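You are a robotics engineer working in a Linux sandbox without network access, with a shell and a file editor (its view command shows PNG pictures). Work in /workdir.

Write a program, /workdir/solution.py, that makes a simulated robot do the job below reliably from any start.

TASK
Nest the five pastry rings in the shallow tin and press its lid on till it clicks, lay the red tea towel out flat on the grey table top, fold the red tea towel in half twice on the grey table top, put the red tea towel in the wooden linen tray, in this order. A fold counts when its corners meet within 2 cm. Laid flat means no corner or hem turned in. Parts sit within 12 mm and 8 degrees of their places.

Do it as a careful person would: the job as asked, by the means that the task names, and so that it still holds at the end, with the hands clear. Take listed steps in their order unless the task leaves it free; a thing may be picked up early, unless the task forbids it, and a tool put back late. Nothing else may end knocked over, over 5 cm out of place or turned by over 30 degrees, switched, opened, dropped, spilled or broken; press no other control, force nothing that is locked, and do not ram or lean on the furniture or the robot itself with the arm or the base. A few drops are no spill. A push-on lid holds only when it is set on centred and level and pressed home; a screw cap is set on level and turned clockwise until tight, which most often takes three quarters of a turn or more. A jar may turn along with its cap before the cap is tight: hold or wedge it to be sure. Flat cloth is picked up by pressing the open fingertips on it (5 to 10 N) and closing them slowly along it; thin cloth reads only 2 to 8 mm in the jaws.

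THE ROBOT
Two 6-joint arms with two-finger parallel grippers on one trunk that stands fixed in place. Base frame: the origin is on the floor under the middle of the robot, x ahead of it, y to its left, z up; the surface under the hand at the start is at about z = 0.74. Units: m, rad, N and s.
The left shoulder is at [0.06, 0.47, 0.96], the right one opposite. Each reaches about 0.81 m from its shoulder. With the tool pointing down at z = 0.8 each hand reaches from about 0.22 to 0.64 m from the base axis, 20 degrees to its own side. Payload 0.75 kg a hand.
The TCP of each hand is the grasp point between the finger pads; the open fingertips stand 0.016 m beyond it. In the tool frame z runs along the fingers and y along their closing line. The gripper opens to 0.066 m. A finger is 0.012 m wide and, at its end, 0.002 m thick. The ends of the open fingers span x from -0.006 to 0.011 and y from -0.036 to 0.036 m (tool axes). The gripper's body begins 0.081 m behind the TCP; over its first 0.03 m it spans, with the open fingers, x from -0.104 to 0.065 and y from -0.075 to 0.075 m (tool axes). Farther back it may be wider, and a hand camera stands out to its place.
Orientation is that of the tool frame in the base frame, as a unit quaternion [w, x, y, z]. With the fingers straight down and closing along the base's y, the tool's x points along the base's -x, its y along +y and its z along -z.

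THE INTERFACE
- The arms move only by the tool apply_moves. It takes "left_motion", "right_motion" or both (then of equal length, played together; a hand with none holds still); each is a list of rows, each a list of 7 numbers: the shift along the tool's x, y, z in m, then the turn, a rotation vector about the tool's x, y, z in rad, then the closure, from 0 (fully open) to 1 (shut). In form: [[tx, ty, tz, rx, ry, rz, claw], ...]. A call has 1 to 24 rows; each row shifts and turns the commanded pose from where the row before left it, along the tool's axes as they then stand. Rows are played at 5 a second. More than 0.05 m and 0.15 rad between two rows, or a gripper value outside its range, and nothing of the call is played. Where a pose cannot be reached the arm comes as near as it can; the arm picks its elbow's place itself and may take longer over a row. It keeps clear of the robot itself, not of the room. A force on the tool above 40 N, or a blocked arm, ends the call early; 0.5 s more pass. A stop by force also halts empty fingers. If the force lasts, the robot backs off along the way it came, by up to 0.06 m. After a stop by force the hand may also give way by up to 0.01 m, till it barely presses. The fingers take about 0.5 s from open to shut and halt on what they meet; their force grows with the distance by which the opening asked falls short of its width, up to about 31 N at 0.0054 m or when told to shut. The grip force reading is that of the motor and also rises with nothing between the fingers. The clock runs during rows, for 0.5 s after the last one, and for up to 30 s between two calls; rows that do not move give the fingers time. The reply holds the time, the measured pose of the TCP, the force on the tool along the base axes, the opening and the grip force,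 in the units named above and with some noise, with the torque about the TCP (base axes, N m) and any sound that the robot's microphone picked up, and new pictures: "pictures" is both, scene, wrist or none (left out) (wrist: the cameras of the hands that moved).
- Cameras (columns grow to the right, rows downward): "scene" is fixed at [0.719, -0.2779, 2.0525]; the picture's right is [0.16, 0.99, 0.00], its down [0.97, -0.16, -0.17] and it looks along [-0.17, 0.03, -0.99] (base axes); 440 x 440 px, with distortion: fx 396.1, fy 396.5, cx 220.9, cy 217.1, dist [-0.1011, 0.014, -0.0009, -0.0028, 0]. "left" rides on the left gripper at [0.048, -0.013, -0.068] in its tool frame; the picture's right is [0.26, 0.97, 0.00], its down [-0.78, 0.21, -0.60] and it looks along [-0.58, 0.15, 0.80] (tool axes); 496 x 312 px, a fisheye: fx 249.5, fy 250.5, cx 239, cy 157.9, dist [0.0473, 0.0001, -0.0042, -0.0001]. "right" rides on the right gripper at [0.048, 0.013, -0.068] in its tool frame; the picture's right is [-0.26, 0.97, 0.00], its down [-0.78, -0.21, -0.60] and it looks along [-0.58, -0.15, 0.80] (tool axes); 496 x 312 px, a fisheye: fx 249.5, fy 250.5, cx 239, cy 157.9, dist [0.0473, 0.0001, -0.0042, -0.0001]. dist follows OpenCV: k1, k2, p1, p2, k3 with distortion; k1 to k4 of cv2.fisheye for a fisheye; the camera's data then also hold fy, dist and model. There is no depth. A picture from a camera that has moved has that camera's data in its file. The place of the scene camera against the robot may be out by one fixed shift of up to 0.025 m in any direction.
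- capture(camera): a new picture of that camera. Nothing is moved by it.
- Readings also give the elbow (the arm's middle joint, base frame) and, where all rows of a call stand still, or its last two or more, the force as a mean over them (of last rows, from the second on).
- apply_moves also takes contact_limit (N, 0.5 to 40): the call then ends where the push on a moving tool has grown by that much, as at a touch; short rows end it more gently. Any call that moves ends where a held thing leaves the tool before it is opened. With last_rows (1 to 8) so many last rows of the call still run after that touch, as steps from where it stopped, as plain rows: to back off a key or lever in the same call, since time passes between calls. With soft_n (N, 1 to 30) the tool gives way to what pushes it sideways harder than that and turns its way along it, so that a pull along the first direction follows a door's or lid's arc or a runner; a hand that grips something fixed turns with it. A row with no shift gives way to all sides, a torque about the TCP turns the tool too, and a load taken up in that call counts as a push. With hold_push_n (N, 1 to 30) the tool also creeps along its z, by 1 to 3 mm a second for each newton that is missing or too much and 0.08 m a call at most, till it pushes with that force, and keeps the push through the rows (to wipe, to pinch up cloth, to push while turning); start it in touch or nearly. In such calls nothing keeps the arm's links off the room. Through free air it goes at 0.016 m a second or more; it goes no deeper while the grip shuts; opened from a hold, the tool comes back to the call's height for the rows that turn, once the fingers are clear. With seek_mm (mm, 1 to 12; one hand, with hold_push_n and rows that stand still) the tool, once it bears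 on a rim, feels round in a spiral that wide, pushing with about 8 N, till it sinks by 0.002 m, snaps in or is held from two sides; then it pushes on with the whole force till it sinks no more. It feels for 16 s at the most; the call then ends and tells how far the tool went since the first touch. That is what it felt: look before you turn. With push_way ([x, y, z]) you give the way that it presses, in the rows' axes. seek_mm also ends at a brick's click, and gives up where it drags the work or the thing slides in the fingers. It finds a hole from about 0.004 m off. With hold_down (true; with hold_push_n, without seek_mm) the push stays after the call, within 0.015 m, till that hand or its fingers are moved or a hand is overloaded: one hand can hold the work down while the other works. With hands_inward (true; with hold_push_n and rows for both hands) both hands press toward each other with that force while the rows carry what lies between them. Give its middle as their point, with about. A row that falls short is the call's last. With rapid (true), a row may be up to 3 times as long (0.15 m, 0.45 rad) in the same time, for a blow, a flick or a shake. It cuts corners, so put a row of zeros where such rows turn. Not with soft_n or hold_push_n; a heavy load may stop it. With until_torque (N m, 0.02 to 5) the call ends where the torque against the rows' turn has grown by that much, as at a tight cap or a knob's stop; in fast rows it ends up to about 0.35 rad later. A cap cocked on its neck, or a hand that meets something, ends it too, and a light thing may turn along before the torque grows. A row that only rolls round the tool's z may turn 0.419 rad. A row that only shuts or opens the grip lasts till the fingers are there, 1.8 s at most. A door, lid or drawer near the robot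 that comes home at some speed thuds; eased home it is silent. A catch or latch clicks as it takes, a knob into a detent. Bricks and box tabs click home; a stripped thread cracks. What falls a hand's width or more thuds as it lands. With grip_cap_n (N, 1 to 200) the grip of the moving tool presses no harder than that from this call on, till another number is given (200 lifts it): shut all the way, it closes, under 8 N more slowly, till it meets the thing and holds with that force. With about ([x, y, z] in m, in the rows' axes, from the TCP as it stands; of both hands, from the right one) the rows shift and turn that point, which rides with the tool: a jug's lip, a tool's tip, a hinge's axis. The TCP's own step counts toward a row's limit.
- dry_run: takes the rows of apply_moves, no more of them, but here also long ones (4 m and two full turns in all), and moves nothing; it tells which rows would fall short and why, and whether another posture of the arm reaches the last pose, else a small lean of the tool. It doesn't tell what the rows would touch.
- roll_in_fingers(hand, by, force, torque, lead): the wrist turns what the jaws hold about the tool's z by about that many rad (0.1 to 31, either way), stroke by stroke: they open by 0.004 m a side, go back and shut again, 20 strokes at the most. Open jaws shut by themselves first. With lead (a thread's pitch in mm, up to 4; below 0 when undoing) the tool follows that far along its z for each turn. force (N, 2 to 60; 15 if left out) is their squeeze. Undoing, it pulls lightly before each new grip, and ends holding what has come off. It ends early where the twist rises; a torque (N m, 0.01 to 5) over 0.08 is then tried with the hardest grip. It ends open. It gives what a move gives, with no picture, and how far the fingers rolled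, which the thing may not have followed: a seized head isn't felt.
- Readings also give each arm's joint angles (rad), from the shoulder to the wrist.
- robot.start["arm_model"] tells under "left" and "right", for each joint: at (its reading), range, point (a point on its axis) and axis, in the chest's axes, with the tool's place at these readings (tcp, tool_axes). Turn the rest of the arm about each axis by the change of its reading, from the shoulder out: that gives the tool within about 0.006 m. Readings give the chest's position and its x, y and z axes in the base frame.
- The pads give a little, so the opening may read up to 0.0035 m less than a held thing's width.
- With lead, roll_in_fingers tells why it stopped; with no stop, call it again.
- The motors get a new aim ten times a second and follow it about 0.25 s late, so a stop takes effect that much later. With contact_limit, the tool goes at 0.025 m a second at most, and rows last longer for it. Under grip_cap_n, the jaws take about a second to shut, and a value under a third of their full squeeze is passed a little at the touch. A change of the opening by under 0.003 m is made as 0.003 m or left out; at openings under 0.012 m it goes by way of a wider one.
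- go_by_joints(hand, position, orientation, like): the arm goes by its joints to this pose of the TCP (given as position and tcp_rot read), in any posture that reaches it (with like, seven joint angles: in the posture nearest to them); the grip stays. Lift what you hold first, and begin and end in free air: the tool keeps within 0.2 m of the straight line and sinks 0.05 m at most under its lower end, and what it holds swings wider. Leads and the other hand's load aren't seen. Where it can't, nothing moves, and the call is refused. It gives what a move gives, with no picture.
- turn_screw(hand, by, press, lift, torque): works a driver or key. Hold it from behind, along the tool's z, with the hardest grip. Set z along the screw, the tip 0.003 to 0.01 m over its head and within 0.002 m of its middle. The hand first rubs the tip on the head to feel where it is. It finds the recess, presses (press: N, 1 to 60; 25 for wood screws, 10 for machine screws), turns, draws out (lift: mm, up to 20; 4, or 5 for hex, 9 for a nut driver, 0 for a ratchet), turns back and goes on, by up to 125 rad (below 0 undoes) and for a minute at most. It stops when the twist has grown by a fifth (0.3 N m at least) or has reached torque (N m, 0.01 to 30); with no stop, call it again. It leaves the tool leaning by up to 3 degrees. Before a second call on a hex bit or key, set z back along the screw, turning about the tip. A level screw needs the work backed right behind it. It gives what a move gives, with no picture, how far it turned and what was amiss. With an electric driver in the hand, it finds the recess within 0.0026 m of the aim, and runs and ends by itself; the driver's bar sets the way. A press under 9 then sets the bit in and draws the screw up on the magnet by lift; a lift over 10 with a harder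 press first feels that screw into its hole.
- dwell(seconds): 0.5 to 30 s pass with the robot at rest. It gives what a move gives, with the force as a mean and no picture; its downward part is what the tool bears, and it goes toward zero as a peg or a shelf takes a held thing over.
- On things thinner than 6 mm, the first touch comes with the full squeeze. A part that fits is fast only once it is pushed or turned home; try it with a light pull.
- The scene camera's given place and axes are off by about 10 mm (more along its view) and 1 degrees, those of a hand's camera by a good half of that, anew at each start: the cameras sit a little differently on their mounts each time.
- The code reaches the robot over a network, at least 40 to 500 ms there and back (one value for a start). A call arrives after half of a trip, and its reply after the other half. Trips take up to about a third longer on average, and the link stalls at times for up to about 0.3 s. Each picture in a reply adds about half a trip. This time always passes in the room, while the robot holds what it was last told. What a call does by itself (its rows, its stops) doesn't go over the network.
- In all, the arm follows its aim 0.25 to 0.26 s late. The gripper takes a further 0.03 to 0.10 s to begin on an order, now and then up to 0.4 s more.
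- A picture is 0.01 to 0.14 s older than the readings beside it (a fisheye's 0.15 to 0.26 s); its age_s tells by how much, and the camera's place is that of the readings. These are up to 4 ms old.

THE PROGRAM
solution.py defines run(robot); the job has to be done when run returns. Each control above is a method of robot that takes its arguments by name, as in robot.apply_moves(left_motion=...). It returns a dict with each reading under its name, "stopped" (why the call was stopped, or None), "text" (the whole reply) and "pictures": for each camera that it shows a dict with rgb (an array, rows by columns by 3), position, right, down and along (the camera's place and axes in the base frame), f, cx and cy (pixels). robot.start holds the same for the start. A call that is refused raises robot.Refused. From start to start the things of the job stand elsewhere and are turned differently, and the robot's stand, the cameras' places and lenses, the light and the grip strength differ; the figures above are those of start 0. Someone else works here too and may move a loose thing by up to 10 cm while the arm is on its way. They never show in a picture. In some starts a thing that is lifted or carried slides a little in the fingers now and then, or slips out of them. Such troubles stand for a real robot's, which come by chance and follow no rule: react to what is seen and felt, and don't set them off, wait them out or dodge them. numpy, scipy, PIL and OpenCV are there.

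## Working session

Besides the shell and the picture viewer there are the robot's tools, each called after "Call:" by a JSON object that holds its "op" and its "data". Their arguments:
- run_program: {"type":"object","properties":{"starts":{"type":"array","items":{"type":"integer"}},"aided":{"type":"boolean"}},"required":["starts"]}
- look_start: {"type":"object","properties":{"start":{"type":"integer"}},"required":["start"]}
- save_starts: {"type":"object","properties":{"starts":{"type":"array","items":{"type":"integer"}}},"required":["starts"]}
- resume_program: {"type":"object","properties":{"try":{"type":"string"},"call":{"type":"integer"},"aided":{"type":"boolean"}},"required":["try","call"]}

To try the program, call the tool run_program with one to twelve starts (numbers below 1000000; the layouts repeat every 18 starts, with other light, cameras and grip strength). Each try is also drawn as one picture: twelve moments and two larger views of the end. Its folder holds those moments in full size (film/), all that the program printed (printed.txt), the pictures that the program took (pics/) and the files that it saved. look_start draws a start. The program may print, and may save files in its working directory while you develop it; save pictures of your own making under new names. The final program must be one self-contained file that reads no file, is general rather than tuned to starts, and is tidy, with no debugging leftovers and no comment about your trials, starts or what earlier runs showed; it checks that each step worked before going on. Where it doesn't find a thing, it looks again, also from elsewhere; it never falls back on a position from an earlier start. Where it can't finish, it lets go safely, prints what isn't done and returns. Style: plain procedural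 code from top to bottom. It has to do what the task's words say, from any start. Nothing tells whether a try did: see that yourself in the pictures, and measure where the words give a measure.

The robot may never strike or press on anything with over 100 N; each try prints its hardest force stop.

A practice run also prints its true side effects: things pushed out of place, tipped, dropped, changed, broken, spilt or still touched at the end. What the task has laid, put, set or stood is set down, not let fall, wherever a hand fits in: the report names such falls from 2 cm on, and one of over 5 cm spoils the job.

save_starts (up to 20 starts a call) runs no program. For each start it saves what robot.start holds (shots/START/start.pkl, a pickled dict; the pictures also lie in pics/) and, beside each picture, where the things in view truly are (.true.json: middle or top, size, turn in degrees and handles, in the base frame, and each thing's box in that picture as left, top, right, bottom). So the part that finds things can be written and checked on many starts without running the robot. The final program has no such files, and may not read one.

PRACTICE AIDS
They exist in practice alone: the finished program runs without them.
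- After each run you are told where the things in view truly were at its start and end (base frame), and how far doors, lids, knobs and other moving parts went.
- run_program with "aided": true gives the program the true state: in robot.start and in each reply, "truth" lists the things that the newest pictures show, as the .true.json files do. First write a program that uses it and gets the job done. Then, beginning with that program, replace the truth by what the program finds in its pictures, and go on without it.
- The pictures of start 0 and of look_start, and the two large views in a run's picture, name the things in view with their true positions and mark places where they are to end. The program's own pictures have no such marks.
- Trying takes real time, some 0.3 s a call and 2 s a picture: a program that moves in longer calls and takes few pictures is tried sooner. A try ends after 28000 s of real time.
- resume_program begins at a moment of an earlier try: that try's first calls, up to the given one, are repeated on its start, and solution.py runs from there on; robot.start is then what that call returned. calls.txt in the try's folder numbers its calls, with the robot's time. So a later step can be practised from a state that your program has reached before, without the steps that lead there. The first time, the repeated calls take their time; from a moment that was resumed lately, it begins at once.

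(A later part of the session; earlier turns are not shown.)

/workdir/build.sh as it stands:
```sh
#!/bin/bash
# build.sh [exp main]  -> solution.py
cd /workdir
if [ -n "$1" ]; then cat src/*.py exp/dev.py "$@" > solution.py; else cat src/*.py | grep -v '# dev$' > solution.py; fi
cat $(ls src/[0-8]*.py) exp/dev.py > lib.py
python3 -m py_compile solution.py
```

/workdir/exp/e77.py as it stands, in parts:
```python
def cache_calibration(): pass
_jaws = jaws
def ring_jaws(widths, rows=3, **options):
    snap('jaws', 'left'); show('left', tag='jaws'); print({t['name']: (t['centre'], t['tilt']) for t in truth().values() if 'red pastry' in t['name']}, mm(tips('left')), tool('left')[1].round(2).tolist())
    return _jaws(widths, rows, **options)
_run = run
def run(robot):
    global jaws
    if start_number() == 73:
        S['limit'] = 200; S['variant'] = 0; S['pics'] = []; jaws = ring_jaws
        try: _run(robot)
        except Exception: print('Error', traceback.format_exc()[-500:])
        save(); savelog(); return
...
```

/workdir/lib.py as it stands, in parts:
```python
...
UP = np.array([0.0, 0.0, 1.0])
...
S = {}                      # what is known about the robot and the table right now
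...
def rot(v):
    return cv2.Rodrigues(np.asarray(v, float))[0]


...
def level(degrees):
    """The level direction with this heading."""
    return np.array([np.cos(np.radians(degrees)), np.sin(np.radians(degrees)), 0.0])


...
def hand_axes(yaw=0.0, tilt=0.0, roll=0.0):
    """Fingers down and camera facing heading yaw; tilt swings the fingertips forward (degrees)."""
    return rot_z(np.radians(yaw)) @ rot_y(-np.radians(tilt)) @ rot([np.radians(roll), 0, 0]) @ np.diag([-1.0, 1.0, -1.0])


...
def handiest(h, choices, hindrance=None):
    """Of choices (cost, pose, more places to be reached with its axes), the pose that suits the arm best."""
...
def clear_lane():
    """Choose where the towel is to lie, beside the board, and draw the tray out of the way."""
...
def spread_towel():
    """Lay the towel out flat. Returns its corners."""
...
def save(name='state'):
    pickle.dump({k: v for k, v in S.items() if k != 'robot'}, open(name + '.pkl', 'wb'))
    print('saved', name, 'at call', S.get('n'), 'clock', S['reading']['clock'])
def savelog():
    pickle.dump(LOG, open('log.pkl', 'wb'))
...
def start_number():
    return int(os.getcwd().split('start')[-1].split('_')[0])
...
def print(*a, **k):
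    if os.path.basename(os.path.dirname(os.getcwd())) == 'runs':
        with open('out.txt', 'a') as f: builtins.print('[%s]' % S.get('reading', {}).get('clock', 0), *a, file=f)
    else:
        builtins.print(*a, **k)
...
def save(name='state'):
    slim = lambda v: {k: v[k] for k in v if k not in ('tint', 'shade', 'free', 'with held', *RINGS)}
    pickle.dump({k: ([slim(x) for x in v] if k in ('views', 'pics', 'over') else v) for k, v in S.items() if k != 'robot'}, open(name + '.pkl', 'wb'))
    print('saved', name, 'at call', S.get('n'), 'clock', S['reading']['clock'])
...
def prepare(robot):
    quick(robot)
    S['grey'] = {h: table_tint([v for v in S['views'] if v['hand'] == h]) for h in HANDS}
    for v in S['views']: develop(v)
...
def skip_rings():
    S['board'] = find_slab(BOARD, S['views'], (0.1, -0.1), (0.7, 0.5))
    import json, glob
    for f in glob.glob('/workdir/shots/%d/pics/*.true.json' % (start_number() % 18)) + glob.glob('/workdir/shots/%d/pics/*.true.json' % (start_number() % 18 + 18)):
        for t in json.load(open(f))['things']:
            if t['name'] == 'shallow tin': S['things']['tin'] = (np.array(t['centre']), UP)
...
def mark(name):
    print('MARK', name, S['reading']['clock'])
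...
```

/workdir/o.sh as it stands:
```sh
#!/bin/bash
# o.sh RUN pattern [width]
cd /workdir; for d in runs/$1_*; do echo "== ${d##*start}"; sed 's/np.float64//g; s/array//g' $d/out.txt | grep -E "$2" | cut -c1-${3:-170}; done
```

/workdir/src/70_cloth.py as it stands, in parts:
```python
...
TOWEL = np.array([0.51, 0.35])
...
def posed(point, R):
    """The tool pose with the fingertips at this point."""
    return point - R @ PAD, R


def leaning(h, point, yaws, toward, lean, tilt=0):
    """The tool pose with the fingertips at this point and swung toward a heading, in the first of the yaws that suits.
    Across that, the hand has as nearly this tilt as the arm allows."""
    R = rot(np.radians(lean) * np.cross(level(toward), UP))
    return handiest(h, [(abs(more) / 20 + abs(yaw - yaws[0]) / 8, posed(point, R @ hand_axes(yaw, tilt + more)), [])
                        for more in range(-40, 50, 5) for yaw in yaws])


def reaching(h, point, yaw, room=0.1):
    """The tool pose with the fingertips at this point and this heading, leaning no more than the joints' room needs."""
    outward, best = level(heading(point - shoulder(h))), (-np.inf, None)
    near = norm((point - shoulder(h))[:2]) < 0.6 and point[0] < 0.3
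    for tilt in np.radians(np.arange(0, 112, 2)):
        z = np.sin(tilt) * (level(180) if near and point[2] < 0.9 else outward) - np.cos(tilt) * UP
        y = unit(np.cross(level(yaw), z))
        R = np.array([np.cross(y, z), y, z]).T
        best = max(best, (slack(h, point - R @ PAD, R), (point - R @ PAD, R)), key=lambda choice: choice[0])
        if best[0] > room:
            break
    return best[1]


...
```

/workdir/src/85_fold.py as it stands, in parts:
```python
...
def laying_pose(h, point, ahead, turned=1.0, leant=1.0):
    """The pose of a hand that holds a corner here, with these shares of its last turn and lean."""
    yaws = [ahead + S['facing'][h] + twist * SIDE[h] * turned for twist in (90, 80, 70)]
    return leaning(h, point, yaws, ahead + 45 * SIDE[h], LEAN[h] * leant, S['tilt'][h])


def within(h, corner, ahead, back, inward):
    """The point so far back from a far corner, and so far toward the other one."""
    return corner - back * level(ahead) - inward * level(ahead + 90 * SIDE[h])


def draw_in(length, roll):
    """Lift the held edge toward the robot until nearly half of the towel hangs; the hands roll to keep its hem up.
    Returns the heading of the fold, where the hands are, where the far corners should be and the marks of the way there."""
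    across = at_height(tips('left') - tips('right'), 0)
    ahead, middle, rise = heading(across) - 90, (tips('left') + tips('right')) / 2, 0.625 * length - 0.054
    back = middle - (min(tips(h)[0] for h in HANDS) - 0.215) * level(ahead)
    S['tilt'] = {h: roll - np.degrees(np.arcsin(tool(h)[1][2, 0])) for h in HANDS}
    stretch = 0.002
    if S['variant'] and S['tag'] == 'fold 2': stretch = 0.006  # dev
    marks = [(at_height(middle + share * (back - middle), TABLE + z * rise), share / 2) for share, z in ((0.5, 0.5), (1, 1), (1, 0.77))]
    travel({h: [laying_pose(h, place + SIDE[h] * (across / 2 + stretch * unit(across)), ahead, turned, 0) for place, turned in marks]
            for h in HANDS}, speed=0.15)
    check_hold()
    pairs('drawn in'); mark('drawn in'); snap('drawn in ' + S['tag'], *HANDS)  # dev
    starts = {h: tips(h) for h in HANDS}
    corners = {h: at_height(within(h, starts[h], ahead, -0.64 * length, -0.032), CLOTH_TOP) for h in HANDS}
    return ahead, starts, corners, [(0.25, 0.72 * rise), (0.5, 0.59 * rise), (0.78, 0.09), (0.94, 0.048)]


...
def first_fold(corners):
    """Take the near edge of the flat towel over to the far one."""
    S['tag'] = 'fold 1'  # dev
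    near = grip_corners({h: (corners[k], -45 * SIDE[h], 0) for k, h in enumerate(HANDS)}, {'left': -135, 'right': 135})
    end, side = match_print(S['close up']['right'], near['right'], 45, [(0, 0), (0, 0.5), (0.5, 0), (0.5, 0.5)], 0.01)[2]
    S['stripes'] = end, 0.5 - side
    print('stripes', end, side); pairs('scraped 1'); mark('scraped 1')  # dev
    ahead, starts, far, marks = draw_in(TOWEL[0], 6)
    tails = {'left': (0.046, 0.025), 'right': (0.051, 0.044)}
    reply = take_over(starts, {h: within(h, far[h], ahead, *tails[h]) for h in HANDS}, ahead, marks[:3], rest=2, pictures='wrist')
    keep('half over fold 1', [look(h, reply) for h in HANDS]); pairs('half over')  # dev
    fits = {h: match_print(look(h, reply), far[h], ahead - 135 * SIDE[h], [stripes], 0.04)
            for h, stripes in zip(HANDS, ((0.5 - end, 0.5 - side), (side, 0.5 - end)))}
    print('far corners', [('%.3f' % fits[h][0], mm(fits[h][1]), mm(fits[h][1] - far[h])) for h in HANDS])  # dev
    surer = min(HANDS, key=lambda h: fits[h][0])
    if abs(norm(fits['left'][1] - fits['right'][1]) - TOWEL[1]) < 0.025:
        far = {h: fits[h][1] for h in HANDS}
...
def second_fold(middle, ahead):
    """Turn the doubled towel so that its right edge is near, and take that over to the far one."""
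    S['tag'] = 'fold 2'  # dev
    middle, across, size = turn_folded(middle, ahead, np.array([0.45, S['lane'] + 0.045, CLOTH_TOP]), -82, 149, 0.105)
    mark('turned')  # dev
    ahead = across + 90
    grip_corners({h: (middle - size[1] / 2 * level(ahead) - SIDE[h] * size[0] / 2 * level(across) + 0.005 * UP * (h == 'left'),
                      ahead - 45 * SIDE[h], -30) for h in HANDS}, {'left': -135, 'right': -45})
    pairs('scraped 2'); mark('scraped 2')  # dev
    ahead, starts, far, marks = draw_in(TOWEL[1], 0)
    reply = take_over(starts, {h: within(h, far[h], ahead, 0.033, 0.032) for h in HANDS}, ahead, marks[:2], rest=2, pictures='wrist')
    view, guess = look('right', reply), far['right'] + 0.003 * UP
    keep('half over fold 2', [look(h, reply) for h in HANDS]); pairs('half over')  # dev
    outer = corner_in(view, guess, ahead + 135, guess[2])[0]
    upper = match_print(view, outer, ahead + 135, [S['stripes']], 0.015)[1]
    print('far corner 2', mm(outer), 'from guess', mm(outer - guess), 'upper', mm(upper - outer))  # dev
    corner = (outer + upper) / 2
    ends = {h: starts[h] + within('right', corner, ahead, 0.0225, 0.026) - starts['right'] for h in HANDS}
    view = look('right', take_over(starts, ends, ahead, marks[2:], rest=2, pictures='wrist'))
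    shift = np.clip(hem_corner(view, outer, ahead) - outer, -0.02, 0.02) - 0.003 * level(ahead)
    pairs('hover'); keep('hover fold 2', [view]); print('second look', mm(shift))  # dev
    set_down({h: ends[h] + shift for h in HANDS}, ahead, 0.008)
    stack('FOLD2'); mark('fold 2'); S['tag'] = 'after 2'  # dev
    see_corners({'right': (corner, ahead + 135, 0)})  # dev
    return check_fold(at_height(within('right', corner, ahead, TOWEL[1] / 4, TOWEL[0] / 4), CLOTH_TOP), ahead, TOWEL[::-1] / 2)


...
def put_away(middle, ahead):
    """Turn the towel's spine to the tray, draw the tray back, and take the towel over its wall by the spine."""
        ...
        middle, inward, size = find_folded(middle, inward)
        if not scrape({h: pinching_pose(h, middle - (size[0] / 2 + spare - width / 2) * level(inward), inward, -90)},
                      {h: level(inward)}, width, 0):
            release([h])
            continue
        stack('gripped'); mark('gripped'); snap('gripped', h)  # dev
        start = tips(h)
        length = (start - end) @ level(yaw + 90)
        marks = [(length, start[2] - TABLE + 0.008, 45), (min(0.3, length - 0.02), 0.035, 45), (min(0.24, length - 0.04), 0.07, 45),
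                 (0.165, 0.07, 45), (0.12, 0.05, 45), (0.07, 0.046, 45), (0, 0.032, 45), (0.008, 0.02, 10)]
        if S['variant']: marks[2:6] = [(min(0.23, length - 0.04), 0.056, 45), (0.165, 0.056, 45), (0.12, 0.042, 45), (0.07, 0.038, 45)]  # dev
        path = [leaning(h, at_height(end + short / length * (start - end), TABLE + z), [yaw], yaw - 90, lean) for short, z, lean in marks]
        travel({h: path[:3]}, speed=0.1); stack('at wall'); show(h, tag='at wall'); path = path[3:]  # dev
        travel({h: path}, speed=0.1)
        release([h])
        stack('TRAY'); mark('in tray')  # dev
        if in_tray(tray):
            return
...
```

```bash
cd /workdir && cp -r src src_ctx25a && python3 - <<'E'
import re
p='src/70_cloth.py'; s=open(p).read()
old=s[s.index('def leaning('):s.index('def reaching(')]
new='''def leaning(h, point, yaws, toward, lean, tilt=0):
    """The tool pose with the fingertips at this point and swung toward a heading, in the first of the yaws that suits.
    Across that, the hand has as nearly this tilt as the arm allows; the swing is only lessened where nothing else helps."""
    swings = {share: rot(np.radians(share * lean) * np.cross(level(toward), UP)) for share in (1, 0.7, 0.4)}
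    return handiest(h, [(abs(more) / 20 + abs(yaw - yaws[0]) / 8 + 20 * (1 - share), posed(point, R @ hand_axes(yaw, tilt + more)), [])
                        for more in range(-40, 50, 5) for yaw in yaws for share, R in swings.items()])


'''
s=s.replace(old,new); open(p,'w').write(s)
p='src/85_fold.py'; s=open(p).read()
s=s.replace("def draw_in(length, roll):","def draw_in(length, roll, stretch):")
s=s.replace("""    stretch = 0.002
    if S['variant'] and S['tag'] == 'fold 2': stretch = 0.006  # dev
""","")
s=s.replace("draw_in(TOWEL[0], 6)","draw_in(TOWEL[0], 6, 0.002)").replace("draw_in(TOWEL[1], 0)","draw_in(TOWEL[1], 0, 0.005)")
s=s.replace("tails = {'left': (0.046, 0.025), 'right': (0.051, 0.044)}","tails = {'left': (0.048, 0.025), 'right': (0.047, 0.04)}")
s=s.replace("within('right', corner, ahead, 0.0225, 0.026)","within('right', corner, ahead, 0.0215, 0.028)")
s=s.replace("""(min(0.24, length - 0.04), 0.07, 45),
                 (0.165, 0.07, 45), (0.12, 0.05, 45), (0.07, 0.046, 45),""","""(min(0.235, length - 0.04), 0.062, 45),
                 (0.165, 0.062, 45), (0.12, 0.046, 45), (0.07, 0.042, 45),""")
s=re.sub(r"        if S\['variant'\]: marks\[2:6\].*\n","",s)
open(p,'w').write(s)
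E
grep -n "variant" src/*.py; cat t143.py | head -60
```

```text
import sys,glob,pickle,re
from lib import *
for d in sorted(glob.glob('runs/%s_start*'%sys.argv[1])):
    if not os.path.exists(d+'/state.pkl'): continue
    st=pickle.load(open(d+'/state.pkl','rb')); P=st.get('pairs',[]); out=open(d+'/out.txt').read()
    ways=[(float(a),float(b)) for a,b in re.findall(r'\[([\d.]+)\] folded .*\] (\S+)',out)]
    s='%s fl%d'%(d[-2:],out.count('flat?'))
    f=lambda v:'%d,%d,%d'%tuple(mm(v))
    for tag,t,c,tp in P:
        if tag=='FOLD1': s+=' |1 A %-10s B %-10s'%(f(c[0]-c[3]),f(c[1]-c[2]))
        if tag in ('FOLD2','TRAY'):
            w=[w for w in ways if w[0]<=t+0.1][-1][1]; a=w+90 if tag=='FOLD2' else w
            M=np.array([level(a),level(a+90),UP])
            s+=' |%s A %-10s B %-10s C %-10s'%(tag[-1],*(f(M@(c[k]-c[3])) for k in range(3)))+' [%d/%d]'%(round(1000*max(norm((p-q)[:2]) for p in c for q in c)),round(1000*max(norm(p-q) for p in c for q in c)))
    print(s)
```

```bash
cd /workdir && python3 t143.py 133; ./o.sh 133 'Error|Trouble' 200 | head -20; tail -30 runs/133_start44/out.txt | cut -c1-260
```

```text
36 fl1 |1 A 1,-15,18   B -5,18,-3   |2 A -2,-9,2    B -5,-17,7   C -5,-12,7   [18/19] |Y A -4,-11,3   B -5,-20,8   C -18,-22,6  [28/29]
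38 fl1 |1 A -9,-7,17   B -13,19,15  |2 A 2,6,3      B 11,2,6     C 9,3,7      [11/12] |Y A -4,4,2     B 4,-1,6     C -7,-3,5    [11/11]
39 fl1 |1 A -9,0,13    B -23,16,2   |2 A 3,1,10     B 8,8,12     C 4,5,12     [11/17] |Y A 0,-3,10    B -10,5,9    C -10,8,10   [16/17]
43 fl1 |1 A -3,-11,13  B -9,22,-3   |2 A 0,-2,4     B -16,16,7   C 1,-3,6     [26/26] |Y A -7,-1,4    B -7,8,16    C -13,-2,11  [13/19]
44 fl1 |1 A -2,-13,20  B -16,9,15   |2 A -8,-12,6   B -11,1,5    C -12,-9,11  [16/19]
45 fl1 |1 A -13,-7,15  B -20,21,15  |2 A 6,6,3      B -6,16,4    C 9,3,5      [20/20] |Y A -2,6,6     B -16,19,4   C -6,9,8     [25/25]
46 fl1 |1 A -15,-2,16  B -26,12,1   |2 A 6,6,1      B 26,-5,5    C 21,-7,5    [26/26] |Y A -9,10,2    B 25,4,8     C 8,-21,0    [35/35]
47 fl1 |1 A -16,-6,26  B -15,12,3   |2 A -2,-8,6    B -141,158,6 C 5,-6,12    [220/220] |Y A -3,-3,6    B -130,156,2 C 5,4,10     [204/204]
49 fl1 |1 A -8,-3,16   B -14,12,1   |2 A 4,2,8      B 13,11,8    C 11,6,9     [17/19] |Y A 2,5,8      B 9,17,11    C 3,6,10     [19/22]
61 fl1 |1 A 0,-7,13    B -13,24,15  |2 A 0,-5,2     B 6,-7,1     C 2,-2,14    [9/14] |Y A -4,-6,4    B 1,-7,4     C -16,-3,9   [17/18]
72 fl1 |1 A -11,-2,12  B -11,14,4   |2 A 1,1,3      B 4,0,9      C 3,0,10     [4/10] |Y A -2,-1,5    B 2,3,12     C -9,5,8     [11/13]
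73 fl0
== 36
== 38
== 39
== 43
== 44
[513.1] Error or short, z, lean in marks]
    raise Trouble('a place is out of reach')
<run_path>.Trouble: a place is out of reach
== 45
== 46
== 47
== 49
== 61
== 72
== 73
[201.2] Error lse {h: claw for h in goals}, **options)
    if S['reading']['clock'] > S.get('limit', 1e9): raise RuntimeError('time limit')
RuntimeError: time limit
[375.2] combed A-D [-7, -12, 5] B-C [1, 6, -5] C [492, -183, 751] D [504, -174, 741] top 0.778 open 0.26 spread 18
[381.7] FOLD2 A-D [-5, -13, 6] B-C [-1, 10, -6] C [492, -186, 752] D [502, -174, 741] top 0.778 open 0.26 spread 19
[381.7] STACK FOLD2 A,B,C from D [[-5, -13, 6], [-11, -2, 5], [-10, -12, 11]] spread 19 xy 16
[381.7] MARK fold 2 381.7
[396.8] folded 396 -96 [0.1812 0.2728] 11.070202827453613
[407.7] tray (array([ 0.412, -0.504,  0.775]), np.float64(-13.5))
[420.3] backing off left -10.3
[430.4] backing off left -12.100000000000001
[453.8] folded 407 -47 [0.1847 0.2698] 85.60128784179688
[453.8] turned A-D [10, -9, 7] B-C [-11, 1, -9] C [523, 26, 755] D [515, 37, 741] top 0.777 open 0.27 spread 20
[453.8] spun A-D [10, -9, 7] B-C [-11, 1, -9] C [523, 26, 755] D [515, 37, 741] top 0.777 open 0.27 spread 20
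[453.8] STACK spun A,B,C from D [[10, -9, 7], [-3, -10, 5], [8, -11, 14]] spread 20 xy 14
[453.8] MARK spun 453.8
[466.0] tray (array([ 0.412, -0.504,  0.775]), np.float64(-13.5))
[485.2] tray (array([ 0.424, -0.426,  0.775]), np.float64(-10.5))
[494.8] folded 407 -47 [0.1856 0.2689] 86.05481719970703
[513.1] scraped [3] [('right', 0.0038, 32.1)]
[513.1] gripped A-D [10, -9, 5] B-C [-15, 3, -10] C [533, 16, 755] D [521, 28, 741] top 0.777 open 0.23 spread 22
[513.1] STACK gripped A,B,C from D [[10, -9, 5], [-3, -9, 4], [12, -12, 14]] spread 22 xy 17
[513.1] MARK gripped 513.1
[513.1] Error or short, z, lean in marks]
            ~~~~~~~^^^^^^^^^^^^^^^^^^^^^^^^^^^^^^^^^^^^^^^^^^^^^^^^^^^^^^^^^^^^^^^^^^^^^^^^^^^^^^^^^^^^^^
  File "solution.py", line 1514, in leaning
    return handiest(h, [(abs(more) / 20 + abs(yaw - yaws[0]) / 8, posed(point, R @ hand_axes(yaw, tilt + more)), [])
                        for more in range(-40, 50, 5) for yaw in yaws])
  File "solution.py", line 334, in handiest
    raise Trouble('a place is out of reach')
<run_path>.Trouble: a place is out of reach

[513.1] saved state at call 209 clock 513.1
```

```bash
cd /workdir && python3 - <<'E'
p='src/85_fold.py'; s=open(p).read()
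s=s.replace("""    yaws = [ahead + S['facing'][h]""","""    if S['variant'] and S['tag'] == 'fold 2' and h == 'right' and leant == 0.78: turned, leant = 1.0, -2.5  # dev
    yaws = [ahead + S['facing'][h]""")
open(p,'w').write(s)
open('exp/e78.py','w').write('''def cache_calibration(): pass
def run(robot):
    prepare(robot); S['limit'] = 600; S['variant'] = 1 - start_number() % 2; S['pics'] = []
    try:
        skip_rings(); S['views'] = []; clear_lane()
        corners = spread_towel(); mark('flat')
        put_away(*second_fold(*first_fold(corners)))
        print('DONE')
    except Exception:
        print('Error', traceback.format_exc()[-500:])
    save(); savelog()
''')
E
./build.sh exp/e78.py && ls cal | tr '\n' ' '
```

```text
12.pkl 2.pkl 36.pkl 37.pkl 38.pkl 39.pkl 40.pkl 41.pkl 42.pkl 43.pkl 44.pkl 45.pkl 46.pkl 47.pkl 48.pkl 49.pkl 50.pkl 51.pkl 52.pkl 53.pkl 58.pkl 60.pkl 61.pkl 62.pkl 63.pkl 64.pkl 65.pkl 66.pkl 67.pkl 68.pkl 69.pkl 7.pkl 70.pkl 71.pkl 72.pkl 
```

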